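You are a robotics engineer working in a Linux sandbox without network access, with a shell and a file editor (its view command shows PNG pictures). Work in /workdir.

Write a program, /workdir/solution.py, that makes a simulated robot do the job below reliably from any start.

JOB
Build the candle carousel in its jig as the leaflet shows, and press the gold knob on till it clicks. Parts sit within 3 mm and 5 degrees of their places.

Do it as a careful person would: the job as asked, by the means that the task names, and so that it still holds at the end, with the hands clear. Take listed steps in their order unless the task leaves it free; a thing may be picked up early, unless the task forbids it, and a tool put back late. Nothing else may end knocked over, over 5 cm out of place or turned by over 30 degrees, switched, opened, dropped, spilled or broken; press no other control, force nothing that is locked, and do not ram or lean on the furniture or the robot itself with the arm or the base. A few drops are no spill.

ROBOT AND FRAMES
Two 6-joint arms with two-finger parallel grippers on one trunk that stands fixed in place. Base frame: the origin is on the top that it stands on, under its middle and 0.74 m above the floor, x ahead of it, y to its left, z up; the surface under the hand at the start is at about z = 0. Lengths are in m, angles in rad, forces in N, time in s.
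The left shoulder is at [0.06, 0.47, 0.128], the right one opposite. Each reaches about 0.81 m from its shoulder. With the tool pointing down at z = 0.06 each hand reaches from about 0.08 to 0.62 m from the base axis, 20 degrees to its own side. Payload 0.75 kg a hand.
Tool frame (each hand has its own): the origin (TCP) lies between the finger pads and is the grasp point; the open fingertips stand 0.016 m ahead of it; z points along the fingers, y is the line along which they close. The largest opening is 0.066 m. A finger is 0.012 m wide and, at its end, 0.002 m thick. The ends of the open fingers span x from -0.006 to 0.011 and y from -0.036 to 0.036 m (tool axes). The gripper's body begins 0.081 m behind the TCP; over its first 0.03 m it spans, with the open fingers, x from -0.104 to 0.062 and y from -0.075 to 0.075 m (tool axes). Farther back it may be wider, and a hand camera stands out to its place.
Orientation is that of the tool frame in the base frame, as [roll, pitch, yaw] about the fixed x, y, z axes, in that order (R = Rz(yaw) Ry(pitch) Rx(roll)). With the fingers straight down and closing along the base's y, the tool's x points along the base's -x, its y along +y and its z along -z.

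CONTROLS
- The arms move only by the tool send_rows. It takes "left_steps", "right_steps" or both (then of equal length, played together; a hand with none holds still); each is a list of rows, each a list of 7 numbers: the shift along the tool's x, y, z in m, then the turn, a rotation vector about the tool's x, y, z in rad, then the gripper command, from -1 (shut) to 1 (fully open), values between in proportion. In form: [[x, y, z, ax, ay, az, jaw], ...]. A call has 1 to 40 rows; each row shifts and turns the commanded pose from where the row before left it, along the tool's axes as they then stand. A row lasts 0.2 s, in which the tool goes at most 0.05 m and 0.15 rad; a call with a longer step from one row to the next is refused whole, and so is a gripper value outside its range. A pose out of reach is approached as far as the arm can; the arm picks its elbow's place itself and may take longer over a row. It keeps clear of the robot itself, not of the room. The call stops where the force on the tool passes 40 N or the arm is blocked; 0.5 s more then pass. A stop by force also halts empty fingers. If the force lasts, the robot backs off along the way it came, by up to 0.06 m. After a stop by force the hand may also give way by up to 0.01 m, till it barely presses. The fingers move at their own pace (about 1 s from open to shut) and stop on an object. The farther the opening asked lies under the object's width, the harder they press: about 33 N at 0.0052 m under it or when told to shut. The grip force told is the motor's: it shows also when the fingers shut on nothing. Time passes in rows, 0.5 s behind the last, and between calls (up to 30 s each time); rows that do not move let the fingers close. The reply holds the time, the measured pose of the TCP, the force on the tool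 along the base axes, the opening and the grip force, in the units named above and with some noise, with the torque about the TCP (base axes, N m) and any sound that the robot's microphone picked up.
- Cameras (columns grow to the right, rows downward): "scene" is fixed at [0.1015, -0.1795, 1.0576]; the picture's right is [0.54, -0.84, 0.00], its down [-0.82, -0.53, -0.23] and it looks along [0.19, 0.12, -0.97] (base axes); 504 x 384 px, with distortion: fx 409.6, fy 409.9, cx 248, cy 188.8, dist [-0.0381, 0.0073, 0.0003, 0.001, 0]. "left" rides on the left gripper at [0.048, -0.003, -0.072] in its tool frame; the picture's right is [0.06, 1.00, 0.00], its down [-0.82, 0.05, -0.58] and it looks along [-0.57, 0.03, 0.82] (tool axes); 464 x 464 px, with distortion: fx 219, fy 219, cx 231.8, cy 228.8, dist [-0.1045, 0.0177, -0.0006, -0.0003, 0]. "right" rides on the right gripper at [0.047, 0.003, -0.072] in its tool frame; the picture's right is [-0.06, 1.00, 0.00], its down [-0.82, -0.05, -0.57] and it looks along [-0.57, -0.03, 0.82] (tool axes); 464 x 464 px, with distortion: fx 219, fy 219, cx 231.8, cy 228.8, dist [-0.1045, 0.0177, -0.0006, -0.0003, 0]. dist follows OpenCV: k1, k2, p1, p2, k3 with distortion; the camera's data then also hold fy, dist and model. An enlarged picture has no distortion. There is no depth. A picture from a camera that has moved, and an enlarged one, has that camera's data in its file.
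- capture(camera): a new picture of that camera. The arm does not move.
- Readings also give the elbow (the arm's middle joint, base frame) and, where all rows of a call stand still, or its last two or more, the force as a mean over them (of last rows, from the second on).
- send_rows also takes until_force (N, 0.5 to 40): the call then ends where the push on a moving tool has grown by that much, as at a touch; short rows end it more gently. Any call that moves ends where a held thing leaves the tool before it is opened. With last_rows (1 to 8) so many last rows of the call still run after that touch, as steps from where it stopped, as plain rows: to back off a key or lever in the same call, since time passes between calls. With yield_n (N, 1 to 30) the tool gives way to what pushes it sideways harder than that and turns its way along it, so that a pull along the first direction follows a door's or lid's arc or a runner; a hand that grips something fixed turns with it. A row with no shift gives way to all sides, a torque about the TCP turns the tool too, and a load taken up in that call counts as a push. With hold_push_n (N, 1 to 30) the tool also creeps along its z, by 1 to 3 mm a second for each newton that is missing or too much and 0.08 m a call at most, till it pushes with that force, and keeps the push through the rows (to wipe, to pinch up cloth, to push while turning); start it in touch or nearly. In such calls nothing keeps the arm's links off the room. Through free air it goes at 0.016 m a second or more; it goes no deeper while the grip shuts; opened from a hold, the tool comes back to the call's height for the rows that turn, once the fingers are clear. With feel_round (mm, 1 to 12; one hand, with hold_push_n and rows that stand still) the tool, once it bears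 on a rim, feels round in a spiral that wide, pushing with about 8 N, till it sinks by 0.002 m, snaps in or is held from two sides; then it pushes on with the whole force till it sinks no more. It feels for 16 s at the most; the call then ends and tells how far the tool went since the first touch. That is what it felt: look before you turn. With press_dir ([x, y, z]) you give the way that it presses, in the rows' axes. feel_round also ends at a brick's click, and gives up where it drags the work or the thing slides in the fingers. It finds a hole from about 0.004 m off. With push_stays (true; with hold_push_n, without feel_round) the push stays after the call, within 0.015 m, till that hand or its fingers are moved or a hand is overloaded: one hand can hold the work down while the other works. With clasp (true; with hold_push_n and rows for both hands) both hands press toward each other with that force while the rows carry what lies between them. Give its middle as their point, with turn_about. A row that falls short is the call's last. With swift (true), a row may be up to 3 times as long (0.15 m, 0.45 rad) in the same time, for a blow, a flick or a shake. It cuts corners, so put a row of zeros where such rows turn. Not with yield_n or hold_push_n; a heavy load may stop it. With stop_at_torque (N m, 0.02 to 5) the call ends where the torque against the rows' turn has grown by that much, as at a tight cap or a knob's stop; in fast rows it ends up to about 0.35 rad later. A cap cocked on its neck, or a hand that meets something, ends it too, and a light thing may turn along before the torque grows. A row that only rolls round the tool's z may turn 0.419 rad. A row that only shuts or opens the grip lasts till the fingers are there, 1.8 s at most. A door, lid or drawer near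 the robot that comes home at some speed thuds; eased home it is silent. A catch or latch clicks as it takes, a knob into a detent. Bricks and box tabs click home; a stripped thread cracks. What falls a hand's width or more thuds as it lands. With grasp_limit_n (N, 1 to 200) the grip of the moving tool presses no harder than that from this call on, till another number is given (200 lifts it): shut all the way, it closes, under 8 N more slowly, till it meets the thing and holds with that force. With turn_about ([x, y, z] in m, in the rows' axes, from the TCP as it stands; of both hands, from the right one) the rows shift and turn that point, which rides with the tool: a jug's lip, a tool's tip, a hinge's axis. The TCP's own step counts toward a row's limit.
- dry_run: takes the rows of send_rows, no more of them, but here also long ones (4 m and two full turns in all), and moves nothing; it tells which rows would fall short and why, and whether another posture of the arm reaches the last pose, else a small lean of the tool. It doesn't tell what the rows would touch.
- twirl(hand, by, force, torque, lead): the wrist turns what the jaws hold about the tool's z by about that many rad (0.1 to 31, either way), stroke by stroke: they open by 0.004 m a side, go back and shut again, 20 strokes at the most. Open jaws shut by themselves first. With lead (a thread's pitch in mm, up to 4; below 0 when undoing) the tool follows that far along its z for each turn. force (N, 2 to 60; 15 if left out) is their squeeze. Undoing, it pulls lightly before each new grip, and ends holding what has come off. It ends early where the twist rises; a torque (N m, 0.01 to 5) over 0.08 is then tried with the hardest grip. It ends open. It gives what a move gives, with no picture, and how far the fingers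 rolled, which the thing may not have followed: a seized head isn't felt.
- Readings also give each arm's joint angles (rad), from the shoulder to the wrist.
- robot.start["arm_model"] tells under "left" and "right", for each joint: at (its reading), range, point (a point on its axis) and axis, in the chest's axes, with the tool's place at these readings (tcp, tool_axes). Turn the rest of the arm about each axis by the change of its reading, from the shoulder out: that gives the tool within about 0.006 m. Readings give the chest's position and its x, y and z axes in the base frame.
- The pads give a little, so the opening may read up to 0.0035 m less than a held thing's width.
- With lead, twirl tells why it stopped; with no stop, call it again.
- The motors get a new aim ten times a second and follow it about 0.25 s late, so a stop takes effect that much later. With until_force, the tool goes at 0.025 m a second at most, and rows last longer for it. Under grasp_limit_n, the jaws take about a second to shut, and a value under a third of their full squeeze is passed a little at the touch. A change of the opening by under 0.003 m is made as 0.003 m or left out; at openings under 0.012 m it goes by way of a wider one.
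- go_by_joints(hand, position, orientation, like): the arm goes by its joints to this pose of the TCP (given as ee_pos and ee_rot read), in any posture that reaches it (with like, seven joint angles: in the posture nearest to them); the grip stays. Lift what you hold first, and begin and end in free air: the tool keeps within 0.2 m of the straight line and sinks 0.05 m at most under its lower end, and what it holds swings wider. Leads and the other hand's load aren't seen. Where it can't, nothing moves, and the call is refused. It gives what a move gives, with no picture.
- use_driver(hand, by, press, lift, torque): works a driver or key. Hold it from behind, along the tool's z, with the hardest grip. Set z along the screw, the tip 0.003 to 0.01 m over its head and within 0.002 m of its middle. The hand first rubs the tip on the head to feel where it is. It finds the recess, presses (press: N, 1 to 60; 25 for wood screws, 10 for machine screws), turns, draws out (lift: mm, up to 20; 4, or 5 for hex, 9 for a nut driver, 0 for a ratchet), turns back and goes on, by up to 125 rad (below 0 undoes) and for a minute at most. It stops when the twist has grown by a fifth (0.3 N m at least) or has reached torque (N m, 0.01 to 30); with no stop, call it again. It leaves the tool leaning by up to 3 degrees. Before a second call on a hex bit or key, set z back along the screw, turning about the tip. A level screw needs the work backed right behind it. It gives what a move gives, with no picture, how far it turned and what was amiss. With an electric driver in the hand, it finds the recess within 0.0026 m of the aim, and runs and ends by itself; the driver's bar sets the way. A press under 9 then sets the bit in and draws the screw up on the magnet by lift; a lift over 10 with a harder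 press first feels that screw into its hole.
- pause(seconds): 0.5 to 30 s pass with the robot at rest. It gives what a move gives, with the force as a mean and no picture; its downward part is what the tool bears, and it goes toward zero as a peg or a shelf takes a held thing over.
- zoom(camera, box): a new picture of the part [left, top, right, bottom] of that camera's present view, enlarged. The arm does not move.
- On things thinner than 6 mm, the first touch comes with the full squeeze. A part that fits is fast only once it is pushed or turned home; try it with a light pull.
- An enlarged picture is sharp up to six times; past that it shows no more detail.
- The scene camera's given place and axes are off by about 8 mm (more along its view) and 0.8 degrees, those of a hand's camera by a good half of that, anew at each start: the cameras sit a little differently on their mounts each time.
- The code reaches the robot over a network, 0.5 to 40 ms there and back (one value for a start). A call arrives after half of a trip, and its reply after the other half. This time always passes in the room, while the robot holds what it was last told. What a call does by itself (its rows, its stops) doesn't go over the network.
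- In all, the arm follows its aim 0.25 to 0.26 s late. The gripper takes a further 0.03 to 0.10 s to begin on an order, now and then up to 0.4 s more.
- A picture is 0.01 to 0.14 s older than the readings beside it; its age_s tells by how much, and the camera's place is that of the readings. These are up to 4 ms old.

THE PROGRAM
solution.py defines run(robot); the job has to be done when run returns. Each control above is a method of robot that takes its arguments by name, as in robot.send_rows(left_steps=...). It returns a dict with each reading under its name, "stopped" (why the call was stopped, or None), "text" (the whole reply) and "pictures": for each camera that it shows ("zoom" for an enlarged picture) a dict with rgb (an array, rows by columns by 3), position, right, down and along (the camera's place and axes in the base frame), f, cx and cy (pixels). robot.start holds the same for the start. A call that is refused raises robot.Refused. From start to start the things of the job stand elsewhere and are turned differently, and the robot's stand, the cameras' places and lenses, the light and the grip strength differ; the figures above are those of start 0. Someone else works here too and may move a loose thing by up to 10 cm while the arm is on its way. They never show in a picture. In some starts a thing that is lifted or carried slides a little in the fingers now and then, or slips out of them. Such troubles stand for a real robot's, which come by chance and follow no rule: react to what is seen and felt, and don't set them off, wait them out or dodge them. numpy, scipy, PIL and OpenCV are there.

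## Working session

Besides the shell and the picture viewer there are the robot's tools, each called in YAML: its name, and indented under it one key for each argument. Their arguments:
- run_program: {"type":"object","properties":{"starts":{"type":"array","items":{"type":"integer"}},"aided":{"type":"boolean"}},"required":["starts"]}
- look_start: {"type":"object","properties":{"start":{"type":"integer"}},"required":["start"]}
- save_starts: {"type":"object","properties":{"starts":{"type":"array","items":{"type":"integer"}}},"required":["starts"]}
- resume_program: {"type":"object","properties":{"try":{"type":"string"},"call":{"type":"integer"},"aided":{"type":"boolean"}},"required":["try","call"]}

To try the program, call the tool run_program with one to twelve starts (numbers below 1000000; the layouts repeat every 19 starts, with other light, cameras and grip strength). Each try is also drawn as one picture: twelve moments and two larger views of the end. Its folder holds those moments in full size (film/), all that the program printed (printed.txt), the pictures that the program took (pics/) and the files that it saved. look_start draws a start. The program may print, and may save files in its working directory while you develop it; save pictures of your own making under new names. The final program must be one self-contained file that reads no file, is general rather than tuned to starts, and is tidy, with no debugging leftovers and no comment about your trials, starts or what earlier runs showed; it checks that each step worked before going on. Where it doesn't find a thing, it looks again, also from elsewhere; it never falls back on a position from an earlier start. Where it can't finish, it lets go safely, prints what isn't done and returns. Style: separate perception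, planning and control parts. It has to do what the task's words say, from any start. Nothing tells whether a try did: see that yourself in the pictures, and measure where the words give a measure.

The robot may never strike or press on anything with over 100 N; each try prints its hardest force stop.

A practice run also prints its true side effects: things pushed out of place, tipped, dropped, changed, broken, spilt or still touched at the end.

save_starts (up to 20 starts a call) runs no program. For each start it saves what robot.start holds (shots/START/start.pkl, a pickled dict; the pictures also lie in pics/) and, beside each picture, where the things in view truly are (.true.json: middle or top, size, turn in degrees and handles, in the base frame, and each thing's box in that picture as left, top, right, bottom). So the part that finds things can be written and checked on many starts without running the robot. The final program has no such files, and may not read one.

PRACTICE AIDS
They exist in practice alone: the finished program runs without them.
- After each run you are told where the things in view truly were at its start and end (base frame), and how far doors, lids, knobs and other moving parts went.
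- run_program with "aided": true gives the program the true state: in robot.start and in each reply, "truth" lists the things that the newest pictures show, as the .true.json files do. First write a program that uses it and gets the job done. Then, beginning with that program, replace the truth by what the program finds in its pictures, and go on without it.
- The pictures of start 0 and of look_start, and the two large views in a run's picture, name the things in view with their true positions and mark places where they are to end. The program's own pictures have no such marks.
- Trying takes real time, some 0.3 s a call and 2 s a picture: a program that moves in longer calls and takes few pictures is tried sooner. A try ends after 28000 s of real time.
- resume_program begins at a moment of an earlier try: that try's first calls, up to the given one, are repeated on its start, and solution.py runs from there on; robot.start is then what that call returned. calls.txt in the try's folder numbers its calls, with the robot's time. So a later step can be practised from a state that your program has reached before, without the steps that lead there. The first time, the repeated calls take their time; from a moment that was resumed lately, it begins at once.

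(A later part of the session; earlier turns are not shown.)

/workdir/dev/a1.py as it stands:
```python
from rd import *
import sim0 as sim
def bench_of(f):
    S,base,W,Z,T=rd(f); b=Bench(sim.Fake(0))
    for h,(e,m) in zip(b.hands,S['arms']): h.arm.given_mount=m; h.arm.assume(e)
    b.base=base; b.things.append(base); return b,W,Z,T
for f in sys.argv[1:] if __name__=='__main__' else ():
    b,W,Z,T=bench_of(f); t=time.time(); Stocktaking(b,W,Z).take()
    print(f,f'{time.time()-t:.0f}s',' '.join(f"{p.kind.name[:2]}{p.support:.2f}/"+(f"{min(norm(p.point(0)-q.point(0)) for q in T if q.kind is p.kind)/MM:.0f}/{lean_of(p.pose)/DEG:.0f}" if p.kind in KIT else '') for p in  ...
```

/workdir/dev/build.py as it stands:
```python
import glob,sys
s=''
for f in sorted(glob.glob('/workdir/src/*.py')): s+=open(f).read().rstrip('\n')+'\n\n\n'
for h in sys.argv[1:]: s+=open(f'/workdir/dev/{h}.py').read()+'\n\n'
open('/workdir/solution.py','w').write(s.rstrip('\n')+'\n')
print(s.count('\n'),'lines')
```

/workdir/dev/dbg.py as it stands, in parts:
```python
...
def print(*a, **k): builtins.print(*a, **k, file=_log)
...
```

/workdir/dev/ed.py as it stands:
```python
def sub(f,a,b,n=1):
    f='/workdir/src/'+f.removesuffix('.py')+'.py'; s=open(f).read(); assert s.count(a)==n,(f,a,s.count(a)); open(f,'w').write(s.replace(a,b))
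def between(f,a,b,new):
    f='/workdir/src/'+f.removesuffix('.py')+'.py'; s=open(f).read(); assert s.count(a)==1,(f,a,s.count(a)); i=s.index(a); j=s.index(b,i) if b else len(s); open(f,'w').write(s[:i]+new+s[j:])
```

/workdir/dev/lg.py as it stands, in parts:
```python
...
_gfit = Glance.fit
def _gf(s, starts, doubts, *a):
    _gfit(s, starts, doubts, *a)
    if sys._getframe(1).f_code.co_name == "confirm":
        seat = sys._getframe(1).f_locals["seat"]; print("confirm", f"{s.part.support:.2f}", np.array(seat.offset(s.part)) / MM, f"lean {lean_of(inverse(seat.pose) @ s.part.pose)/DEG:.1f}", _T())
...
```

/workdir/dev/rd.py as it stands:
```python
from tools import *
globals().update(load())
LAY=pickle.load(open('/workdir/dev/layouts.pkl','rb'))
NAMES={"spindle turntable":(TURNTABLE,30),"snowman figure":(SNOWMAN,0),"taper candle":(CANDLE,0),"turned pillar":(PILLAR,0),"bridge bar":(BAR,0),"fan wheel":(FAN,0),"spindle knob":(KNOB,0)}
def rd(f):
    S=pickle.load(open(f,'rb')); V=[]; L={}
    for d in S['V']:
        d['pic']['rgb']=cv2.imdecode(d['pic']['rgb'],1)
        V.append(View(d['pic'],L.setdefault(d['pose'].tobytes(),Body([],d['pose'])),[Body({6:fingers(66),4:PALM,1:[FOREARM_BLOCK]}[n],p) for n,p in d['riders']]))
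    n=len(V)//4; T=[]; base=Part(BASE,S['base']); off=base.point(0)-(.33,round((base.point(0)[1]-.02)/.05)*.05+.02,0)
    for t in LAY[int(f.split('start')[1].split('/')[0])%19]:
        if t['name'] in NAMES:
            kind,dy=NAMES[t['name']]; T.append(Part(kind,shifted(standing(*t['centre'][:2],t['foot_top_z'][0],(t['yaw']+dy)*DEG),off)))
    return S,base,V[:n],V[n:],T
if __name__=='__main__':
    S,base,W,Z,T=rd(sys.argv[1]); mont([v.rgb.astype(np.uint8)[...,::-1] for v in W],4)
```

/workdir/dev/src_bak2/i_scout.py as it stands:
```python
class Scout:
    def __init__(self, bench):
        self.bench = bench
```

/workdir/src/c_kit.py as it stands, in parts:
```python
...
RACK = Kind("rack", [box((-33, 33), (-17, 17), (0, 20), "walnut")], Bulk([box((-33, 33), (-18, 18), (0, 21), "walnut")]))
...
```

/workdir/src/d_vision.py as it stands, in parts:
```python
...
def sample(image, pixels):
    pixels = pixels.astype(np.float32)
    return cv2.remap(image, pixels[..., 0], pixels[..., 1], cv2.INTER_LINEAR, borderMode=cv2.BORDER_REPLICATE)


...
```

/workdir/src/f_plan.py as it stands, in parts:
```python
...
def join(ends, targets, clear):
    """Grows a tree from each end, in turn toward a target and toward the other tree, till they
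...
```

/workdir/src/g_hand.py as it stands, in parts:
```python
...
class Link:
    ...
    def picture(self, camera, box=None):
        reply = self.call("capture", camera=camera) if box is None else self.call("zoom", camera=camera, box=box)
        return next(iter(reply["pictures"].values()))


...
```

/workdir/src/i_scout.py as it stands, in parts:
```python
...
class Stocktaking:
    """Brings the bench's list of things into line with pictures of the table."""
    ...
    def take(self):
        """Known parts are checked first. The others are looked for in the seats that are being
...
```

```bash
cd /workdir; cat src/i_scout.py
```

```text
# ======================================================================================
# The bench: taking stock of the parts
# ======================================================================================

TILES = [(0, 0, 0.5, 0.5), (0.5, 0, 1, 0.5), (0.25, 0.25, 0.75, 0.75)]    # of a hand's picture, where no finger is


class Stocktaking:
    """Brings the bench's list of things into line with pictures of the table."""

    def __init__(self, bench, wide, close):
        self.bench, self.wide, self.close = bench, wide, close
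        self.colours = [Colours(view) for view in wide]

    def take(self):
        """Known parts are checked first. The others are looked for in the seats that are being
        filled, standing, lying, and at last in any attitude."""
        bench = self.bench
        bench.bare = sum(each.through(each.bare, table_grid(PITCH))[0] for each in self.colours) > 0.7
        self.account([bench.base])
        if self.find_fixture(LEAFLET, self.wide, 3, SEEN):
            bench.things = bench.without(bench.all(FAR_END)).things
        for turntable in bench.seated(TURNTABLE):
            self.find_spin(turntable)
        for part in bench.parts():
            self.check(part)
        self.account(bench.all(LEAFLET) + [part for part in bench.parts() if part.credit > SURE])
        for kind in self.short():
            self.search(kind, self.likely(kind, [0], kind.levels))
        self.add_racks()
        self.account(bench.all(RACK))
        self.find_fixture(REST, self.close, 10, 0.68)
        self.account(bench.all(REST))
        if (step := next_step(bench)) and step[0] in self.short():
            self.search(step[0], [raised(seat.pose, seat.mouth * share) for share in (0, 0.5, 1) for seat in step[1]])
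        for kind in self.short():
            self.search(kind, self.likely(kind, np.unique(np.abs(kind.lying + np.array([-11, 0, 11]) * DEG)), (0, 0.008, 0.016)))
        for kind in self.short():
            leans = np.arange(0, 130 if kind.lying else 25, 12) * DEG
            self.search(kind, self.likely(kind, leans, np.arange(0, 50, 8) * MM))
        self.claim_seats()

    def short(self):
        """The kinds of which too few have been found for sure."""
        return [kind for kind in KIT if sum(part.credit > SURE for part in self.bench.all(kind)) < kind.count]

    def account(self, things):
        for each in self.colours:
            each.explain(things)

    def likely(self, kind, leans, levels):
        """The poses that the colours speak for most; those near the base count for more."""
        poses, scores = sightings(self.colours, kind, attitudes_of(kind, leans, levels), self.bench.fixtures())
        scores -= 0.4 * norm(poses[:, :3, 3] - self.bench.base.point(0))
        return [poses[k] for k in itertools.islice(peaks(kind, poses, scores, 0.02), 100)]

    def find_fixture(self, kind, views, tries, least):
        """Looks for a thing that stays where it is, unless it is known; tells whether it is now."""
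        bench = self.bench
        if not bench.all(kind):
            found = [examine(views, kind, pose, bench.things, 12 * MM) for pose in self.likely(kind, [0], [0])[:tries]]
            bench.things += sorted((each for each in found if each.support > least), key=lambda each: -each.support)[:1]
        return bool(bench.all(kind))

    def find_spin(self, turntable):
        """The turntable spins freely, and the snowmen with it."""
        bench, before = self.bench, turntable.pose
        views = nearest(self.close, turntable)[:8]

        def spun(yaw):
            turntable.pose = before @ standing(0, 0, 0, yaw)
            bench.reseat()
            return sum(likelihoods(views, part, part.pose[None], setting(part, bench.things), 2.0)[0]
                       for part in [turntable, *bench.seated(SNOWMAN)])

        rough = max(np.arange(-60, 60, 6) * DEG, key=spun)
        spun(max(rough + np.arange(-4, 5, 2) * DEG, key=spun))

    def check(self, part):
        """Looks for a known part where it was. A seated one may be hard to see and has the benefit of the doubt."""
        bench = self.bench
        seen = examine(self.close, part.kind, part.pose, [thing for thing in bench.things if thing is not part], 5 * MM)
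        bears = bench.bears(part)
        if not part.seat or (seen.support > WELL_SEEN and not part.seat.holds(seen, lax=2) and not bears):
            part.pose, part.seat = seen.pose, None
        part.support = seen.support + (0.25 if part.seat else 0)
        if part.support < SEEN and (seen.showing > 30 and not bears or not part.seat) or self.sunk(part):
            bench.things.remove(part)

    def sunk(self, part):
        """Whether a part that seems to have fallen over would lie within the base or a rack."""
        solid = Bulk.of([(thing.kind.bulk, thing.pose) for thing in self.bench.all(BASE) + self.bench.all(RACK)])
        return part.fallen and depth_outside(solid.planes, part.marks).min() < 0

    def search(self, kind, poses):
        """Examines the poses till the kind's count is made up, and keeps the parts that are best borne out."""
        bench = self.bench
        fresh = (guess for guess in map(functools.partial(Part, kind), poses)
                 if not any(part.support > SURE and part.overlaps(guess) for part in bench.all(kind)))
        for number, guess in enumerate(itertools.islice(fresh, kind.count + 12)):
            if number > 2 and kind not in self.short():
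                break
            others = [thing for thing in bench.things if thing.kind not in KIT or not thing.overlaps(guess)]
            part = examine(self.close, kind, guess.pose, others, 12 * MM)
            if kind in (CANDLE, PILLAR) and part.fallen and part.support > 0.7 * SEEN:
                end_for_end = examine(self.close, kind, part.pose @ frame(about(1, np.pi), 2 * kind.centre), others, 4 * MM)
                part = max(part, end_for_end, key=lambda part: part.support)
            rivals = [other for other in bench.parts() if other.overlaps(part)]
            if (part.support > SEEN and not self.sunk(part)
                    and all(other.credit < (SEEN if other.seat else part.credit) for other in rivals)):
                bench.things = [thing for thing in bench.things if thing not in rivals] + [part]
        for part in sorted(bench.all(kind), key=lambda part: -part.credit)[kind.count:]:
            bench.things.remove(part)
        self.account([part for part in bench.all(kind) if part.credit > SURE])

    def add_racks(self):
        """Candles and pillars come in racks, which run from each to its neighbour."""
        bench = self.bench
        for kind in (CANDLE, PILLAR):
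            feet = [part.point(0) for part in bench.loose(kind) if part.upright]
            for foot in feet if len(feet) > 1 else ():
                along = sorted(np.array(feet) - foot, key=norm)[1]
                if norm(along) < 0.075 and all(norm(rack.point(0) - foot) > 0.02 for rack in bench.all(RACK)):
                    bench.things.append(Part(RACK, standing(*foot[:2], 0, np.arctan2(along[1], along[0]))))

    def claim_seats(self):
        """Counts a part as seated that is seen to be so; but for the knob, whose snap has to be heard."""
        while (step := next_step(self.bench)) and step[0] is not KNOB:
            for part, seat in itertools.product(self.bench.loose(step[0]), step[1]):
                if part.support > SURE and seat.holds(part):
                    part.pose, part.seat = seat.pose_for(part.kind, part.pose), seat
                    break
            else:
                return


class Scout:
    """Looks the table over with the hands' cameras and finds where every part is."""

    def __init__(self, bench):
        self.bench, self.wide, self.close = bench, [], []

    def plan_round(self, count, wanted):
        """Postures for each hand that, together, show the wanted places from several sides."""
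        bench, hands, postures, seen, ways = self.bench, [], [], [], []
        for hand in bench.hands:
            hand.asked_opening = FULL_OPENING
            joints = np.vstack([bench.viewpoints(hand, wanted, (0.28, 0.48), (45, 90), slack) for _ in range(5)])
            rays = wanted - hand.arm.lens(joints)[:, None, :3, 3]
            hands, postures = hands + [hand] * len(joints), postures + list(joints)
            seen.append(hand.shows(joints, wanted) * np.clip((SIGHT - 0.05 - norm(rays)) / 0.15, 0, 1))
            ways.append(unit(rays))
        seen, ways, chosen = np.vstack(seen), np.vstack(ways), []
        gains = seen / np.sqrt(seen.sum(0) + 5) / (1 + (norm(wanted - bench.base.point(0)) / 0.45) ** 6)
        for _ in range(count):
            chosen.append(gains.sum(1).argmax())
            gains *= 1 - seen[chosen[-1]] * (0.6 + 0.4 * np.exp(-(norm(ways - ways[chosen[-1]]) / 0.4) ** 2))
        return {hand: [postures[k] for k in chosen if hands[k] is hand] for hand in bench.hands}

    def plan_review(self, hand):
        """Two postures, far apart, that show the carousel from the side."""
        joints = self.bench.viewpoints(hand, self.bench.base.point(0.08), (0.26, 0.36), (20, 36), slack)[:12]
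        return list(joints[np.argsort(hand.arm.lens(joints)[:, 0, 3])[[0, -1]]]) if len(joints) else []

    def look_round(self, count):
        """Takes whole and enlarged pictures of what is built, and of what isn't yet known to be bare table."""
        bench = self.bench
        wanted = table_grid(PITCH)[::11, 11:-33:11][bench.clearing()[::11, 11:-33:11] < 0.03]
        wanted = np.vstack([wanted + 0.005 * UP, wanted + 0.1 * UP])
        wanted = wanted[depth_outside(bench.fixtures().planes, wanted) > 0.02]
        for hand, postures in self.plan_round(count, wanted).items():
            postures += self.plan_review(hand) if bench.seated(TURNTABLE) else []
            while postures:
                corners = bench.route(hand, postures.pop(norm((postures - hand.joints) * LEVERS).argmin()))
                if corners is not None:
                    hand.travel(corners)
                    self.wide.append(view := bench.view(hand, hand.lens()))
                    boxes = (np.array(TILES) * np.tile(view.size, 2)).astype(int).tolist()
                    self.close += [View(bench.link.picture(hand.side, box), view.lens, view.riders) for box in boxes]
            bench.park(hand)

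    def survey(self):
        """Finds every part anew, and looks from more places while one is missing or in doubt."""
        bench, self.wide, self.close = self.bench, [], []
        bench.surveyed, bench.bare = False, np.zeros_like(bench.bare)
        for count in (10, 6, 6) if next_step(bench) else (0, 10, 6):
            self.look_round(count)
            stock = Stocktaking(bench, self.wide, self.close)
            stock.take()
            if not stock.short():
                break
        bench.surveyed = all(len(bench.all(kind)) == kind.count for kind in KIT)
```

```bash
cd /workdir; sed -i 's/def _gf(s, starts, doubts, \*a):/def _gf(s, starts, doubts, *a, **k):/; s/_gfit(s, starts, doubts, \*a)$/_gfit(s, starts, doubts, *a, **k)/' dev/lg.py; grep -n "_gf" dev/lg.py; python3 dev/build.py dbg lg; cd dev; /usr/bin/time -v python3 a1.py ../runs/034_start57/round0109.pkl 2>&1 | egrep "round|Maximum res|Error|error"; grep -h "rest " ../runs/034_*/log.txt | head -30; nproc; cat /sys/fs/cgroup/memory.max 2>/dev/null; cat /sys/fs/cgroup/memory.events 2>/dev/null
```

```text
30:_gfit = Glance.fit
31:def _gf(s, starts, doubts, *a, **k):
32:    _gfit(s, starts, doubts, *a, **k)
35:Glance.fit = _gf
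2880 lines
     rest [468.02 239.3    1.72] lean 0.1 yaw -90 sup 0.94
     rest [468.02 239.3    1.72] lean 0.1 yaw -90 sup 0.94
     rest [468.02 239.3    1.72] lean 0.1 yaw -90 sup 0.94
     rest [469.11 189.26   0.96] lean 0.1 yaw -90 sup 0.90
     rest [469.11 189.26   0.96] lean 0.1 yaw -90 sup 0.90
     rest [479.66 232.43   1.73] lean 0.2 yaw -90 sup 0.87
     rest [478.11  33.81   1.01] lean 0.1 yaw -90 sup 0.95
     rest [471.08 235.33   1.1 ] lean 0.2 yaw 90 sup 0.92
     rest [474.12 183.01   1.3 ] lean 0.1 yaw -90 sup 0.94
     rest [482.81 135.49   1.18] lean 0.1 yaw -90 sup 0.87
     rest [475.36 233.08   1.47] lean 0.1 yaw 90 sup 0.95
     rest [476.99 238.23   1.12] lean 0.1 yaw 90 sup 0.95
2
```

```bash
cd /workdir/dev; cat > mem.py <<'E'
import resource, sys, time
from a1 import *
for f in sys.argv[1:]:
    b,W,Z,T=bench_of(f); t=time.time(); print("loaded", resource.getrusage(0).ru_maxrss//1024)
    Stocktaking(b,W,Z).take()
    print(f, f'{time.time()-t:.0f}s', resource.getrusage(0).ru_maxrss//1024, 'MB', ' '.join(f"{p.kind.name[:2]}{p.support:.2f}" for p in b.things if p.kind is not RACK), flush=True)
E
sed -i 's/^for f in sys.argv\[1:\] if __name__==.__main__. else ():/for f in sys.argv[1:] if __name__=="__main__" else ():/' a1.py; timeout 500 python3 mem.py ../runs/034_start57/round0109.pkl; cat ../runs/034_start58/log.txt | grep -v "fit " | head -60; grep -c . ../runs/034_*/log.txt; grep -h "^stock" ../runs/034_*/log.txt
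```

```text
loaded 212
../runs/034_start57/round0109.pkl 35s 413 MB ba0.00 le0.60 ba0.99 tu0.74 fa0.78 pi0.55 pi0.55 sn0.68 sn0.73 sn0.76 ca0.89 ca0.85 ca0.88 ca0.92 kn0.90 re0.94
calibrated t=118 call 56 base [323.77  23.77   0.  ] lean 0.0 yaw 0 sup 0.87
stock 10 views cpu 87 t=185 call 109
     base [323.77  23.77   0.  ] lean 0.0 yaw 0 sup 0.87
     leaflet [674.26  25.23   1.46] lean 0.3 yaw 0 sup 0.68
     bar [124.28 234.65  -0.36] lean 0.4 yaw -92 sup 0.99
     turntable [340.67 400.45   0.6 ] lean 0.1 yaw -119 sup 0.72
     fan [ 186.96 -245.15    0.1 ] lean 0.0 yaw -0 sup 0.64
     pillar [378.33 180.55   7.21] lean 0.1 yaw 0 sup 0.51
     pillar [378.14 246.85   7.57] lean 0.0 yaw -0 sup 0.44
     snowman [485.12 -66.38   0.82] lean 0.1 yaw 6 sup 0.58
     snowman [397.13 304.41   0.27] lean 0.0 yaw -4 sup 0.69
     snowman [144.25  72.41   0.81] lean 0.2 yaw 2 sup 0.74
     candle [ 454.61 -227.46    4.08] lean 1.1 yaw 0 sup 0.88
     candle [ 456.64 -282.98    3.85] lean 0.8 yaw -0 sup 0.82
     candle [ 456.02 -171.77    4.9 ] lean 1.2 yaw -0 sup 0.93
     candle [ 453.42 -118.29    4.73] lean 1.4 yaw 0 sup 0.92
     knob [530.83  -2.43   0.55] lean 0.1 yaw 17 sup 0.91
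     rest [468.02 239.3    1.72] lean 0.1 yaw -90 sup 0.94
stock 16 views cpu 18 t=238 call 141
     base [323.77  23.77   0.  ] lean 0.0 yaw 0 sup 0.87
     leaflet [674.26  25.23   1.46] lean 0.3 yaw 0 sup 0.68
     bar [124.41 234.82   0.01] lean 0.9 yaw -92 sup 0.98
     turntable [340.55 400.29   1.02] lean 0.2 yaw -119 sup 0.69
     fan [ 186.68 -245.11    0.16] lean 0.1 yaw -0 sup 0.67
     pillar [378.5  181.07   7.59] lean 0.0 yaw 0 sup 0.61
     pillar [378.25 246.91   7.81] lean 0.0 yaw -0 sup 0.53
     snowman [484.72 -66.52   0.78] lean 0.2 yaw -5 sup 0.61
     snowman [397.13 304.43   0.47] lean 0.1 yaw -7 sup 0.70
     snowman [144.15  72.65   0.41] lean 0.2 yaw 18 sup 0.72
     candle [ 453.96 -227.03    3.64] lean 1.8 yaw 0 sup 0.86
     candle [ 456.74 -282.85    3.86] lean 1.3 yaw -0 sup 0.79
     candle [ 455.54 -170.82    4.65] lean 2.1 yaw -0 sup 0.81
     candle [ 452.51 -118.28    3.85] lean 2.3 yaw 0 sup 0.89
     knob [530.58  -2.43   0.79] lean 0.1 yaw 15 sup 0.89
     rest [468.02 239.3    1.72] lean 0.1 yaw -90 sup 0.94
slow survey 145
===== turntable left Seat [340.55 400.29   1.02] -> [323.77  23.77  26.  ] open 26 grip 118/45 tilt 45 merit 2.8 t=238 call 141
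!!!!! the turntable isn't where it was @ inspect call 144
Mishap: the turntable isn't where it was.
> clear left t=274 call 144
> withdraw left t=274 call 144
> clear right t=277 call 145
> withdraw right t=277 call 145
stock 10 views cpu 19 t=354 call 198
     base [323.77  23.77   0.  ] lean 0.0 yaw 0 sup 0.87
     leaflet [674.26  25.23   1.46] lean 0.3 yaw 0 sup 0.68
     bar [123.95 234.95   0.19] lean 0.6 yaw -92 sup 0.98
     fan [ 187.27 -245.35    0.32] lean 0.0 yaw -0 sup 0.53
     pillar [377.98 180.59   7.52] lean 0.3 yaw -0 sup 0.50
     pillar [377.73 246.61   7.43] lean 0.2 yaw -0 sup 0.54
     snowman [484.55 -66.35   1.08] lean 0.2 yaw 4 sup 0.54
     snowman [397.09 304.25   0.36] lean 0.4 yaw -3 sup 0.77
     snowman [144.24  72.96   0.68] lean 0.0 yaw 23 sup 0.72
     candle [ 455.05 -226.83    3.88] lean 1.7 yaw -0 sup 0.95
     candle [ 456.67 -282.49    4.11] lean 1.1 yaw -0 sup 0.90
     candle [ 455.08 -171.46    4.23] lean 2.0 yaw 0 sup 0.95
     candle [ 454.24 -118.15    4.12] lean 0.8 yaw 0 sup 0.84
     knob [530.42  -2.33   0.51] lean 0.2 yaw 26 sup 0.87
     rest [468.02 239.3    1.72] lean 0.1 yaw -90 sup 0.94
     turntable [385.9  377.7    0.08] lean 0.2 yaw -122 sup 0.67
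../runs/034_start57/log.txt:22
../runs/034_start58/log.txt:164
../runs/034_start59/log.txt:134
../runs/034_start60/log.txt:126
../runs/034_start61/log.txt:119
../runs/034_start62/log.txt:125
../runs/034_start63/log.txt:121
../runs/034_start64/log.txt:116
../runs/034_start65/log.txt:117
../runs/034_start66/log.txt:139
stock 10 views cpu 87 t=185 call 109
stock 16 views cpu 18 t=238 call 141
stock 10 views cpu 19 t=354 call 198
stock 10 views cpu 115 t=178 call 108
stock 16 views cpu 17 t=222 call 140
stock 10 views cpu 33 t=196 call 115
stock 10 views cpu 57 t=159 call 109
stock 10 views cpu 34 t=181 call 110
stock 10 views cpu 56 t=175 call 106
stock 10 views cpu 32 t=190 call 110
stock 10 views cpu 34 t=184 call 107
stock 10 views cpu 35 t=184 call 109
```

```bash
cd /workdir; cat src/a_head.py | sed -n 1,60p; cat src/d_vision.py
```

```text
"""Builds the candle carousel in its jig with two arms.

Geometry    rigid transforms, solids and the shapes of the kit
Perception  fits those shapes to the edges in the camera pictures
Planning    arm kinematics, clearances, grasps and paths
Control     moves the soft arms and learns how they differ from their readings
Assembly    the steps of the leaflet, each one checked before the next
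"""
import collections
import contextlib
import copy
import functools
import itertools

import cv2
import numpy as np
from scipy.linalg import block_diag
from scipy.spatial import ConvexHull
from scipy.spatial.transform import Rotation

MM = 1e-3
DEG = np.pi / 180
UP = np.array([0.0, 0.0, 1.0])
# ======================================================================================
# Perception: fitting shapes to pictures
# ======================================================================================

TABLE = ((0.02, 0.72), (-0.58, 0.58))    # the part of the table that the arms work over
SEEN, SURE, WELL_SEEN = 0.35, 0.45, 0.62    # levels of a fitted part's support
FALLEN = 45 * DEG    # a part that leans more has fallen over
SHADE = 0.35    # weight of brightness against colour
LOOKS = np.array(list(PAINTS.values())) * (SHADE, 1, 1)


class Body:
    """Solids with a pose. A fit leaves how many of its edge points should show, its support
    (the share of them that the pictures bear out) and its spread (the covariance of its pose)."""

    def __init__(self, solids, pose):
        self.solids, self.pose = solids, pose
        self.showing, self.support, self.spread = 0.0, 0.0, None

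    def shadow(self, places):
        """The share of the light that it takes from places on the table."""
        return 0.0


class Part(Body):
    def __init__(self, kind, pose, seat=None):
        super().__init__(kind.solids, pose)
        self.kind, self.seat, self.hemmed_in = kind, seat, False

    def point(self, height):
        return apply(self.pose, height * UP)

    @property
    def middle(self):
        return apply(self.pose, self.kind.centre)

    @property
    def marks(self):
        return apply(self.pose, self.kind.marks)

    @property
    def heights(self):
        """Of its lowest and its highest point."""
        return np.sort(apply(self.pose, self.kind.load.balls[:, :3])[:, 2])[[0, -1]]

    @property
    def upright(self):
        return lean_of(self.pose) < 4 * DEG

    @property
    def fallen(self):
        return lean_of(self.pose) > FALLEN

    @property
    def seen(self):
        """Whether a close look bore it out. Little shows of a wooden part that lies over the wooden table."""
        return self.support > SEEN * (0.55 if self.fallen and self.kind in (PILLAR, TURNTABLE) else 1)

    @property
    def credit(self):
        """Its support, less something if it has fallen over, which is the less likely."""
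        return self.support - 0.1 * (lean_of(self.pose) > 10 * DEG)

    def shadow(self, places):
        if not self.fallen:
            return 0.0
        along = np.clip(apply(inverse(self.pose), places)[:, 2:], 0, self.kind.height)
        away = self.point(0) + along * self.pose[:3, 2] - places
        return 0.6 * self.kind.least_width * away[:, 2] / np.maximum(norm(away), MM) ** 2

    def overlaps(self, other):
        return (norm(self.marks[:, None] - other.marks).min() < 11 * MM
                or norm(self.middle - other.middle) < 0.6 * min(self.kind.radius, other.kind.radius))

    def aligned(self, other):
        """Its pose; a round part's is turned about its axis to be most like the other pose."""
        if self.kind is BAR:
            return self.pose
        return frame(swing(other[:3, 2], self.pose[:3, 2]) @ other[:3, :3], self.pose[:3, 3])


def doubt(shift, turning):
    """Six standard deviations of a pose, from mm and degrees."""
    return np.r_[np.broadcast_to(shift, 3) * MM, np.broadcast_to(turning, 3) * DEG]


def firmness(doubts, axes=np.eye(3)):
    """The inverse covariance of a pose whose doubts hold along the given axes."""
    axes = np.kron(np.eye(2), axes)
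    return doubts if doubts.ndim == 2 else axes @ np.diag(doubts ** -2.0) @ axes.T


def resting_doubt(part):
    """How a loose part's pose may be off. Racks and the bar's rest lift and tip their parts,
    and what has fallen may lean on anything."""
    if part.kind is BAR or not part.upright or part.pose[2, 3] > part.kind.levels.max() + 3 * MM:
        return doubt((12, 12, 4), (5, 5, 8))
    if part.kind in (CANDLE, PILLAR):
        return doubt((12, 12, 2), 1.5)
    return doubt((12, 12, 1), (0.4, 0.4, 8))


def lying_doubt(part):
    """The same for a fallen part in a single view, where its shading would mislead as to how high it lies."""
    return firmness(doubt((12, 12, 0.2), (8, 0.15, 8)), about(2, np.arctan2(part.pose[1, 2], part.pose[0, 2])))


class View:
    """One picture. Its lens is a body, which several views from one place can share; the
    riders are bodies that hide things in this view alone."""

    def __init__(self, picture, lens, riders=()):
        self.lens, self.riders = lens, list(riders)
        self.rgb = np.asarray(picture["rgb"], np.float32)
        self.size = np.array(self.rgb.shape[1::-1])
        self.focal = np.array([picture["f"], picture.get("fy", picture["f"])], float)
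        self.centre = np.array([picture["cx"], picture["cy"]], float)
        self.dist = np.asarray(picture.get("dist", np.zeros(5)), float)

    def project(self, points):
        """Pixels and depths of points of the room."""
        local = apply(inverse(self.lens.pose), points)
        depth = local[..., 2]
        xy = np.clip(local[..., :2] / np.maximum(depth, 1e-4)[..., None], -2, 2)
        return self.distort(xy) * self.focal + self.centre, depth

    def distort(self, xy):
        k1, k2, p1, p2, _ = self.dist
        x, y = xy[..., 0], xy[..., 1]
        r2 = x * x + y * y
        gain = 1 + k1 * r2 + k2 * r2 * r2
        return np.stack([x * gain + 2 * p1 * x * y + p2 * (r2 + 2 * x * x),
                         y * gain + 2 * p2 * x * y + p1 * (r2 + 2 * y * y)], -1)

    def rays(self, pixels):
        seen = (np.asarray(pixels, float) - self.centre) / self.focal
        xy = seen.copy()
        for _ in range(8 if self.dist.any() else 0):
            xy += seen - self.distort(xy)
        return unit(np.concatenate([xy, np.ones_like(xy[..., :1])], -1)) @ self.lens.pose[:3, :3].T

    @property
    def eye(self):
        return self.lens.pose[:3, 3]

    def on_level(self, pixels, height):
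        """Where the pixels' rays meet a level plane."""
        rays = self.rays(pixels)
        return self.eye + rays * ((height - self.eye[2]) / np.minimum(rays[..., 2:], -1e-3))

    def inside(self, pixels, margin=0):
        return ((pixels >= margin) & (pixels <= self.size - 1 - margin)).all(-1)

    @functools.lru_cache(24)
    def looks(self, blur):
        """The picture in the terms of LOOKS, in which exposure and colour cast only add a constant."""
        log = np.log(cv2.GaussianBlur(self.rgb, (0, 0), blur) + 8)
        r, g, b = log[..., 0], log[..., 1], log[..., 2]
        return np.dstack([SHADE * (r + g) / 2, r - g, (r + g) / 2 - b]).astype(np.float32)

    @functools.lru_cache(10)
    def slopes(self, blur):
        """How the looks change from pixel to pixel, rightward and downward; with a border of zeros."""
        slopes = [cv2.Sobel(self.looks(blur), cv2.CV_32F, dx, 1 - dx, scale=1 / 8) for dx in (1, 0)]
        return np.pad(np.dstack(slopes), ((1, 1), (1, 1), (0, 0)))


def sample(image, pixels):
    pixels = pixels.astype(np.float32)
    return cv2.remap(image, pixels[..., 0], pixels[..., 1], cv2.INTER_LINEAR, borderMode=cv2.BORDER_REPLICATE)


def cast(bodies, eye, rays):
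    """Depth, paint, shade and body index of what each ray meets first; the table if nothing.
    The light comes from above, so a face is the darker the less it looks up."""
    depth = np.where(rays[:, 2] < 0, (eye[2] + 2 * MM) / np.maximum(-rays[:, 2], 1e-6), np.inf)
    paint, shade, owner = np.zeros(len(rays), int), np.zeros(len(rays)), np.full(len(rays), -1)
    for index, body in enumerate(bodies):
        local_eye, local_rays = apply(inverse(body.pose), eye), rays @ body.pose[:3, :3]
        for solid in body.solids:
            d, p, normal = solid.cast(local_eye, local_rays)
            nearer = d < depth
            depth[nearer], paint[nearer], owner[nearer] = d[nearer], p[nearer], index
            shade[nearer] = 0.5 * (normal[nearer] @ body.pose[2, :3] - 1)
    places = eye + rays[owner < 0] * np.minimum(depth[owner < 0], 9)[:, None]
    shade[owner < 0] = np.log(1 - np.clip(sum(body.shadow(places) for body in bodies), 0, 0.7))
    return depth, paint, shade, owner


class Trace:
    """The visible edges of one body in one view, and the change of colour expected across them."""

    def __init__(self, view, body, scene, pitch=5.0):
        self.view, self.body = view, body
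        eye = apply(inverse(body.pose), view.eye)
        spacing = pitch * max(norm(eye), 0.08) / view.focal[0]
        pieces = [solid.edges(eye, spacing) for solid in body.solids if solid.traced]
        self.points, self.tangents = (np.vstack(part) for part in zip(*pieces))
        self.update()
        self.keep(view.inside(self.pixels, 3) & (self.depth > 0.02))
        scene = [other for other in scene if other is not body] + [body] + view.riders
        offset = apply(body.pose, self.points) - view.eye
        self.keep(cast(scene, view.eye, unit(offset))[0] > norm(offset) - 0.3 * MM)
        count = len(self.points)
        sides = np.vstack([self.pixels + side * self.normals for side in (-2.0, -0.5, 0.5, 2.0)])
        paint, shade, owner = (part.reshape(4, count) for part in cast(scene, view.eye, view.rays(sides))[1:])
        looks = LOOKS[paint] + shade[..., None] * (SHADE, 0, 0)
        change = looks[3] - looks[0]
        self.plain = norm(change) < 0.1
        self.faint = self.plain | (norm(change[:, 1:]) < 0.17) & (norm(change) < 0.3)
        self.change = unit(np.where(self.faint[:, None], change * (1, 0, 0), change))
        self.outside = (owner[0] == scene.index(body)) - 1.0 * (owner[3] == scene.index(body))
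        clean = (norm(looks[0] - looks[1]) < 0.12) & (norm(looks[2] - looks[3]) < 0.12)
        self.keep(clean & (owner == scene.index(body)).any(0) & (looks[[0, 3], :, 0].max(0) > -1.5 * SHADE))

    def keep(self, chosen):
        for name, value in vars(self).items():
            if isinstance(value, np.ndarray):
                setattr(self, name, value[chosen])

    def update(self):
        points = apply(self.body.pose, self.points)
        self.pixels, self.depth = self.view.project(points)
        along = self.view.project(points + 1e-4 * self.tangents @ self.body.pose[:3, :3].T)[0] - self.pixels
        self.normals = unit(along)[:, ::-1] * (1, -1)

    def worth(self):
        return np.where(self.plain, 0.2, np.where(self.faint, 0.6, 1.0))

    def response(self, slope):
        """How strongly slopes of the looks (edge, place, 3) agree with the expected change."""
        return np.where(self.plain[:, None], np.abs(slope[..., 0]), np.einsum("nsc,nc->ns", slope, self.change))

    def search(self, reach):
        """Finds each edge in the picture within reach pixels along its normal."""
        self.update()
        coarse = 2 if reach > 9 else 1
        steps = np.arange(-reach - coarse, reach + 1.01 * coarse, 0.5 * coarse)
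        line = self.pixels[:, None] + steps[:, None] * self.normals[:, None]
        along = 1.2 * coarse * (self.normals[:, ::-1] * (1, -1))[:, None]
        looks = sum(sample(self.view.looks(0.8 * coarse), line + side * along) for side in (-1, 0, 1)) / 3
        strength = self.response(looks[:, 3:-1] - looks[:, 1:-3])
        steps = steps[2:-2]
        peak = (strength >= np.roll(strength, 1, 1)) & (strength >= np.roll(strength, -1, 1))
        peak[:, [0, -1]] = False
        liking = np.where(peak, np.maximum(strength, 0) * np.exp(-(steps / reach) ** 2), 0)
        best = liking.argmax(1)
        rows = np.arange(len(best))
        strength = strength[rows, best] * (liking[rows, best] > 0)
        self.found = self.pixels + steps[best, None] * self.normals
        self.found += self.centre_on_edge()[:, None] * self.normals
        self.weight = np.clip(strength / np.where(self.faint, 0.02, 0.05) - 0.3, 0, 1) * self.view.inside(self.found, 2)
        self.weight *= self.worth() / np.where(self.faint, coarse ** 2, 1)

    def centre_on_edge(self):
        """The offset from the found places to where the colour is halfway across the edge."""
        steps = np.arange(-2.5, 2.51, 0.5)
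        line = self.found[:, None] + steps[:, None] * self.normals[:, None]
        along = 1.2 * (self.normals[:, ::-1] * (1, -1))[:, None]
        colour = sum(sample(self.view.rgb, line + side * along) for side in (-1, 0, 1))
        across = unit(colour[:, -3] - colour[:, 2])
        rise = np.maximum(np.einsum("nsc,nc->ns", np.diff(colour, axis=1), across), 0) ** 2
        middles = steps[1:] - 0.25
        rise *= np.exp(-(middles / 2.2) ** 4)
        return rise @ middles / (rise.sum(1) + 1e-6)

    def misses(self):
        """Distance in pixels from each edge to where it was found, and its slope per metre."""
        points = apply(self.body.pose, self.points)
        pixels = self.view.project(points)[0]
        slopes = [((self.view.project(points + 1e-5 * axis)[0] - pixels) * self.normals).sum(1) for axis in np.eye(3)]
        return ((self.found - pixels) * self.normals).sum(1), np.stack(slopes, 1) / 1e-5, points

    def met(self):
        """Which edges were found where they are expected."""
        return np.abs(self.misses()[0]) < np.clip(0.35 * MM / self.depth * self.view.focal[0], 1.3, 1.8)

    def lopsidedness(self):
        """By how much more the outline was met on one side than on the other, as is the way with a chance likeness."""
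        met = self.weight * self.met()
        return norm((met - met.sum() / self.worth().sum() * self.worth()) * self.outside @ self.normals)

    def agreement(self, shifts, blur):
        """For each shift in pixels, the share of the edges that the picture bears out."""
        index = np.clip(np.rint(self.pixels[:, None] + shifts).astype(int) + 1, 0, self.view.size + 1)
        slopes = self.view.slopes(blur)[index[..., 1], index[..., 0]] * np.float32(blur + 0.6)
        nx, ny = self.normals.T[:, :, None, None].astype(np.float32)
        across = self.response(slopes[..., :3] * nx + slopes[..., 3:] * ny)
        along = np.abs(self.response(slopes[..., 3:] * nx - slopes[..., :3] * ny))
        floor = np.where(self.faint, 0.008, 0.03)[:, None]
        merit = np.clip((across - along) / (np.abs(across) + along + floor), -0.3, 1)
        return self.worth() @ merit / max(self.worth().sum(), 1)


def slide(view, body, scene, reach):
    """The shift in pixels, up to reach, at which the body's edges fit best, and how well."""
    trace = Trace(view, body, scene, pitch=7.0)
    if len(trace.points) < 8:
        return np.zeros(2), 0.0
    trace.keep(np.linspace(0, len(trace.points) - 1, min(len(trace.points), 160)).astype(int))
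    best, step = np.zeros(2), max(1.0, reach / 14)
    while True:
        span = np.arange(-np.ceil(reach / step), np.ceil(reach / step) + 0.1) * step
        shifts = best + np.stack(np.meshgrid(span, span), -1).reshape(-1, 2)
        score = trace.agreement(shifts, max(1.0, round(step * 0.7)))
        best = shifts[score.argmax()]
        if step <= 1:
            return best, score.max()
        reach, step = 1.5 * step, max(1.0, step / 3)


def likelihoods(views, part, poses, scene, blur, most=240):
    """For poses near the part's own: the share of its edges that the views would bear out."""
    total, worth = np.zeros(len(poses)), 3.0
    for view in views:
        trace = Trace(view, part, scene)
        if len(trace.points):
            trace.keep(np.linspace(0, len(trace.points) - 1, min(len(trace.points), most)).astype(int))
            points = np.einsum("mij,nj->nmi", poses[:, :3, :3], trace.points) + poses[:, :3, 3]
            total += trace.agreement(view.project(points)[0] - trace.pixels[:, None], blur) * trace.worth().sum()
            worth += trace.worth().sum()
    return total / worth


def fit(views, scene, doubts, reaches, anchors=(), expected=None):
    """Moves the bodies and lenses that have doubts, from where they are expected, till their
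    edges and those of the anchors lie on the edges in the pictures."""
    slot = {body: slice(6 * i, 6 * i + 6) for i, body in enumerate(doubts)}
    expected = {body: (expected or {}).get(body, body.pose) for body in doubts}
    shown = [body for body in [*doubts, *anchors] if body.solids]
    for reach in reaches:
        traces = [Trace(view, body, scene) for view in views for body in shown]
        traces = [trace for trace in traces if len(trace.points)]
        for trace in traces:
            trace.search(reach)
        for scale in (reach / 1.5, reach / 2.5, max(reach / 4, 0.6)):
            stiffness = block_diag(*map(firmness, doubts.values()))
            pull = stiffness @ np.concatenate([twist_between(body.pose, expected[body]) for body in doubts])
            for trace in traces:
                miss, slope, points = trace.misses()
                weight = trace.weight / (1 + (miss / scale) ** 2) ** 2 / np.clip(scale, 0.7, 3) ** 2
                rows = np.zeros((len(miss), len(pull)))
                for body, sign in ((trace.body, 1), (trace.view.lens, -1)):
                    if body in doubts:
                        rows[:, slot[body]] = sign * np.c_[slope, np.cross(points - body.pose[:3, 3], slope)]
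                stiffness += rows.T @ (rows * weight[:, None])
                pull += rows.T @ (miss * weight)
            spread = np.linalg.inv(stiffness)
            for body in doubts:
                body.pose = nudged(body.pose, (spread @ pull)[slot[body]])
                body.spread = spread[slot[body], slot[body]]
    for body in [*doubts, *anchors]:
        own = [trace for trace in traces if body in (trace.body, trace.view.lens)]
        body.showing = sum(trace.worth().sum() for trace in own)
        body.support = sum(trace.weight @ trace.met() for trace in own) / (body.showing + 3)
    return traces


def best_fit(part, starts, doubts, fitting, favour=0.0):
    """Runs a fit of the bodies that have doubts once for each of the part's starting poses, and
    keeps the result in which the part has the most support; the first is given the favour."""
    before, results = {body: body.pose for body in doubts}, []
    for start in starts:
        for body, pose in before.items():
            body.pose = pose
        part.pose = start
        fitting()
        results.append((part.support + favour * (not results), {body: vars(body).copy() for body in doubts}))
    for body, state in max(results, key=lambda result: result[0])[1].items():
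        vars(body).update(state)


def peaks(kind, poses, scores, apart):
    """The numbers of the poses that score best, best first, no two closer than given."""
    outline = np.array([(0, 0, 0), (0, 0, kind.height), *kind.feet[::2] * 0.5])
    points = np.einsum("mij,nj->mni", poses[:, :3, :3], outline) + poses[:, None, :3, 3]
    left = np.argsort(-scores)
    while len(left):
        yield left[0]
        left = left[norm(points[left] - points[left[0]]).max(1) > apart]


def table_grid(pitch, height=0.0):
    x, y = np.meshgrid(np.arange(*TABLE[0], pitch), np.arange(*TABLE[1], pitch))
    return np.dstack([x, y, np.full(x.shape, height)])


def on_table(view, height, pitch):
    """A grid of places over the table, what the view shows there, and where it shows anything."""
    places = table_grid(pitch, height)
    pixels, depth = view.project(places)
    return places, sample(view.looks(0.8), pixels), view.inside(pixels) & (depth > 0.05)


def green_patch(view):
    """The middle of the largest green patch that is broad enough for the base; or None."""
    places, looks, seen = on_table(view, BASE_TOP * MM, 3 * MM)
    green = (seen & (looks[..., 1] < -0.1) & (looks[..., 0] > SHADE * 3.3)).astype(np.uint8)
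    for operation, size in ((cv2.MORPH_CLOSE, 9), (cv2.MORPH_OPEN, 19)):
        green = cv2.morphologyEx(green, operation, cv2.getStructuringElement(cv2.MORPH_ELLIPSE, (size, size)))
    count, labels, stats, _ = cv2.connectedComponentsWithStats(green)
    if count < 2:
        return None
    return places[labels == 1 + stats[1:, cv2.CC_STAT_AREA].argmax()].mean(0) * (1, 1, 0)


def best_place(view, kind, poses, scene, reach):
    """Of the given poses, each slid over the table by up to reach metres, the one whose edges
    fit the view best; with its score."""
    found = []
    for pose in poses:
        middle = apply(pose, kind.centre)
        pixel, depth = view.project(middle)
        shift, score = slide(view, Part(kind, pose), scene, reach / max(depth, 0.05) * view.focal[0])
        found.append((shifted(pose, view.on_level(pixel + shift, middle[2]) - middle), score))
    return max(found, key=lambda pair: pair[1])


def fit_base(view, middle):
    """The base that stands near the middle, up to quarter turns. The view's lens, which may be far off, is fitted to it."""
    base = Part(BASE, best_place(view, BASE, [standing(*middle, yaw) for yaw in np.arange(0, 90, 9) * DEG], [], 0.04)[0])
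    fit([view], [base], {view.lens: doubt(20, 4)}, (14, 10, 6, 4, 3, 2), [base])
    return base
```

```bash
cd /workdir; cat src/d_wsearch.py
```

```text
# ======================================================================================
# Perception: searching the whole table
# ======================================================================================

SIGHT = 0.65    # how far a hand's camera is trusted to see
PITCH = 4 * MM
TOLD_APART = [PAINT[name] for name in ("wood", "green", "gold", "red", "white", "black")]


def grown(mask, reach):
    return cv2.dilate(mask.astype(np.uint8), np.ones((2 * reach + 1,) * 2, np.uint8)) > 0


def painted(view, bodies):
    """For each pixel, the paint of the bodies there; -1 where there is none of them."""
    pixels = np.stack(np.meshgrid(*(np.arange(0.5, side, 2) for side in view.size)), -1)
    paint, _, owner = cast(bodies, view.eye, view.rays(pixels.reshape(-1, 2)))[1:]
    return np.where(owner < 0, -1, paint).reshape(pixels.shape[:2]).repeat(2, 0).repeat(2, 1)


class Colours:
    """Sorts the pixels of a view into bare table and the paints of the kit."""

    def __init__(self, view):
        looks, seen = on_table(view, 0.0, 2 * PITCH)[1:]
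        looks = looks[seen & (looks[..., 0] > SHADE * 3.8) & (looks[..., 2] > 0.15)]
        looks = view.looks(0.8) + (LOOKS[0] - np.median(looks, 0) if len(looks) else 0)
        off = looks[..., None, :] - LOOKS[TOLD_APART]
        off[..., 0] -= np.clip(off[..., 0], -0.8 * SHADE, 0.2 * SHADE)
        self.view, self.free = view, ~grown(painted(view, view.riders) >= 0, 5)
        self.bare = ((norm((looks - LOOKS[0])[..., 1:]) < 0.13) & (looks[..., 0] > -0.5 * SHADE)
                     & ~grown(norm(view.slopes(1.5)[1:-1, 1:-1]) > 0.012, 2))
        self.paint = np.array(TOLD_APART)[norm(off).argmin(-1)]
        self.paint[self.bare | (self.paint == PAINT["wood"]) & (looks[..., 0] > -0.15 * SHADE)] = PAINT["table"]

    def explain(self, bodies):
        """Strikes out the pixels that known bodies account for."""
        expected = painted(self.view, bodies)
        expected[expected == PAINT["walnut"]] = PAINT["wood"]
        for paint in TOLD_APART:
            self.paint[grown(expected == paint, 2) & (self.paint == paint)] = -1

    def vote(self, paint):
        """For each pixel, whether it speaks for or against a thing of that paint."""
        return 1.0 * (self.paint == paint) - (self.paint != paint if paint == PAINT["table"] else self.bare)

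    def through(self, image, places):
        """What an image of this view holds where the places are seen, and whether they are."""
        pixels, depth = self.view.project(places)
        seen = self.view.inside(pixels) & (depth > 0.05) & (norm(places - self.view.eye) < SIGHT)
        seen &= sample(self.free.astype(np.float32), pixels) > 0.5
        return sample(image.astype(np.float32), pixels) * seen, seen


def attitudes_of(kind, leans, levels):
    """A kind's poses at the origin with the given leans and lowest points, turned in steps that move its marks little."""
    for lean in leans:
        period = 2 * np.pi if lean else kind.period
        spread = np.ptp(apply(kind.tipped(lean), kind.marks)[:, :2], axis=0).max() / 2
        for yaw in np.linspace(-period / 2, period / 2, int(period * spread / (1.5 * PITCH)) + 1, endpoint=False):
            yield from (standing(0, 0, level, yaw) @ kind.tipped(lean) for level in levels)


def sightings(colours, kind, attitudes, fixed):
    """Poses over the table, with their scores, in which the views show the kind's marks in their
    paints. A view that shows bare table through a mark speaks against the pose."""
    @functools.cache
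    def votes(paint, level):
        places = table_grid(PITCH, level * PITCH)
        tally, seen = np.sum([each.through(each.vote(paint), places) for each in colours], 0)
        return tally / (seen + 1.5) - (depth_outside(fixed.planes, places) < 2 * PITCH)

    found, grid = [], table_grid(PITCH)
    for attitude in attitudes:
        look = kind.fallen if lean_of(attitude) > FALLEN else kind
        points = np.rint(apply(attitude, look.marks) / PITCH).astype(int)
        score = np.mean([cv2.warpAffine(votes(paint, z), np.float32([[1, 0, -x], [0, 1, -y]]), grid.shape[1::-1])
                         for paint, (x, y, z) in zip(look.paints, points)], 0)
        peak = (score > 0.15) & (score >= cv2.dilate(score, np.ones((5, 5))))
        found.append((frames(attitude[:3, :3], attitude[:3, 3] + grid[peak]), score[peak]))
    return [np.concatenate(column) for column in zip(*found)]


def nearest(views, part):
    """The views that have a part in them, the nearest first."""
    sights = {view: view.project(part.middle) for view in views}
    return [view for view, (pixel, depth) in sorted(sights.items(), key=lambda item: item[1][1])
            if 0.05 < depth < SIGHT and view.inside(pixel, -0.5 * part.kind.size / depth * view.focal[0])]


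def setting(part, things):
    """What hides a part or lies behind it: the other things, a fan's blades, and the rack that it may stand in."""
    others = [thing for thing in things if thing is not part]
    others += [Body(BLADES, thing.pose) for thing in [*others, part] if thing.kind is FAN]
    return others + [Body(COLLAR, standing(*part.pose[:2, 3]))] * bool(part.kind in (CANDLE, PILLAR) and part.upright)


def examine(views, kind, pose, things, reach):
    """A part of that kind, fitted to the nearest views from a pose that may be off by the reach."""
    part = Part(kind, pose)
    views = nearest(views, part)[:14]
    for yaws in ([0], np.arange(-60, 60, 10) * DEG) if kind is TURNTABLE else ([0],):
        span = np.arange(-(reach // (2 * MM)), reach // (2 * MM) + 1) * 2 * MM
        poses = np.array([[standing(x, y) @ part.pose @ standing(0, 0, 0, yaw) for x in span for y in span] for yaw in yaws])
        scores = [likelihoods(views[:8], Part(kind, each[len(each) // 2]), each, setting(part, things), 1.5, most=100)
                  for each in poses]
        part.pose, reach = poses.reshape(-1, 4, 4)[np.argmax(scores)], 3 * MM
    lenses = {view.lens: view.lens.pose for view in views}
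    doubts = {part: resting_doubt(part), **dict.fromkeys(lenses, doubt(0.8, 0.12))}
    traces = fit(views, setting(part, things), doubts, (8, 6, 4, 3))
    if kind in KIT:
        part.support -= (0.3 if part.fallen else 0.7) * sum(trace.lopsidedness() for trace in traces) / (part.showing + 3)
    for lens, given in lenses.items():
        lens.pose = given
    return part
```

```bash
cd /workdir/dev; grep -n "\.rgb" ../src/*.py | cut -c1-170; python3 - <<'E'
from ed import *
sub('d_vision.py','self.rgb = np.asarray(picture["rgb"], np.float32)','self.rgb = np.asarray(picture["rgb"])')
sub('d_vision.py','cv2.GaussianBlur(self.rgb, (0, 0), blur)','cv2.GaussianBlur(self.rgb.astype(np.float32), (0, 0), blur)')
sub('d_vision.py','''    pixels = pixels.astype(np.float32)
    return cv2.remap(image,''','''    image, pixels = image.astype(np.float32, copy=False), pixels.astype(np.float32)
    return cv2.remap(image,''')
sub('d_wsearch.py','sample(self.free.astype(np.float32), pixels)','sample(self.free, pixels)')
sub('d_wsearch.py','sample(image.astype(np.float32), pixels)','sample(image, pixels)')
E
cd ..; python3 dev/build.py dbg lg; cd dev; timeout 500 python3 mem.py ../runs/034_start57/round0109.pkl
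```

```text
../src/d_vision.py:114:        self.rgb = np.asarray(picture["rgb"], np.float32)
../src/d_vision.py:115:        self.size = np.array(self.rgb.shape[1::-1])
../src/d_vision.py:157:        log = np.log(cv2.GaussianBlur(self.rgb, (0, 0), blur) + 8)
../src/d_vision.py:260:        colour = sum(sample(self.view.rgb, line + side * along) for side in (-1, 0, 1))
2880 lines
loaded 113
../runs/034_start57/round0109.pkl 35s 339 MB ba0.00 le0.60 ba0.99 tu0.74 fa0.78 pi0.55 pi0.55 sn0.68 sn0.73 sn0.76 ca0.89 ca0.85 ca0.88 ca0.92 kn0.90 re0.94
```

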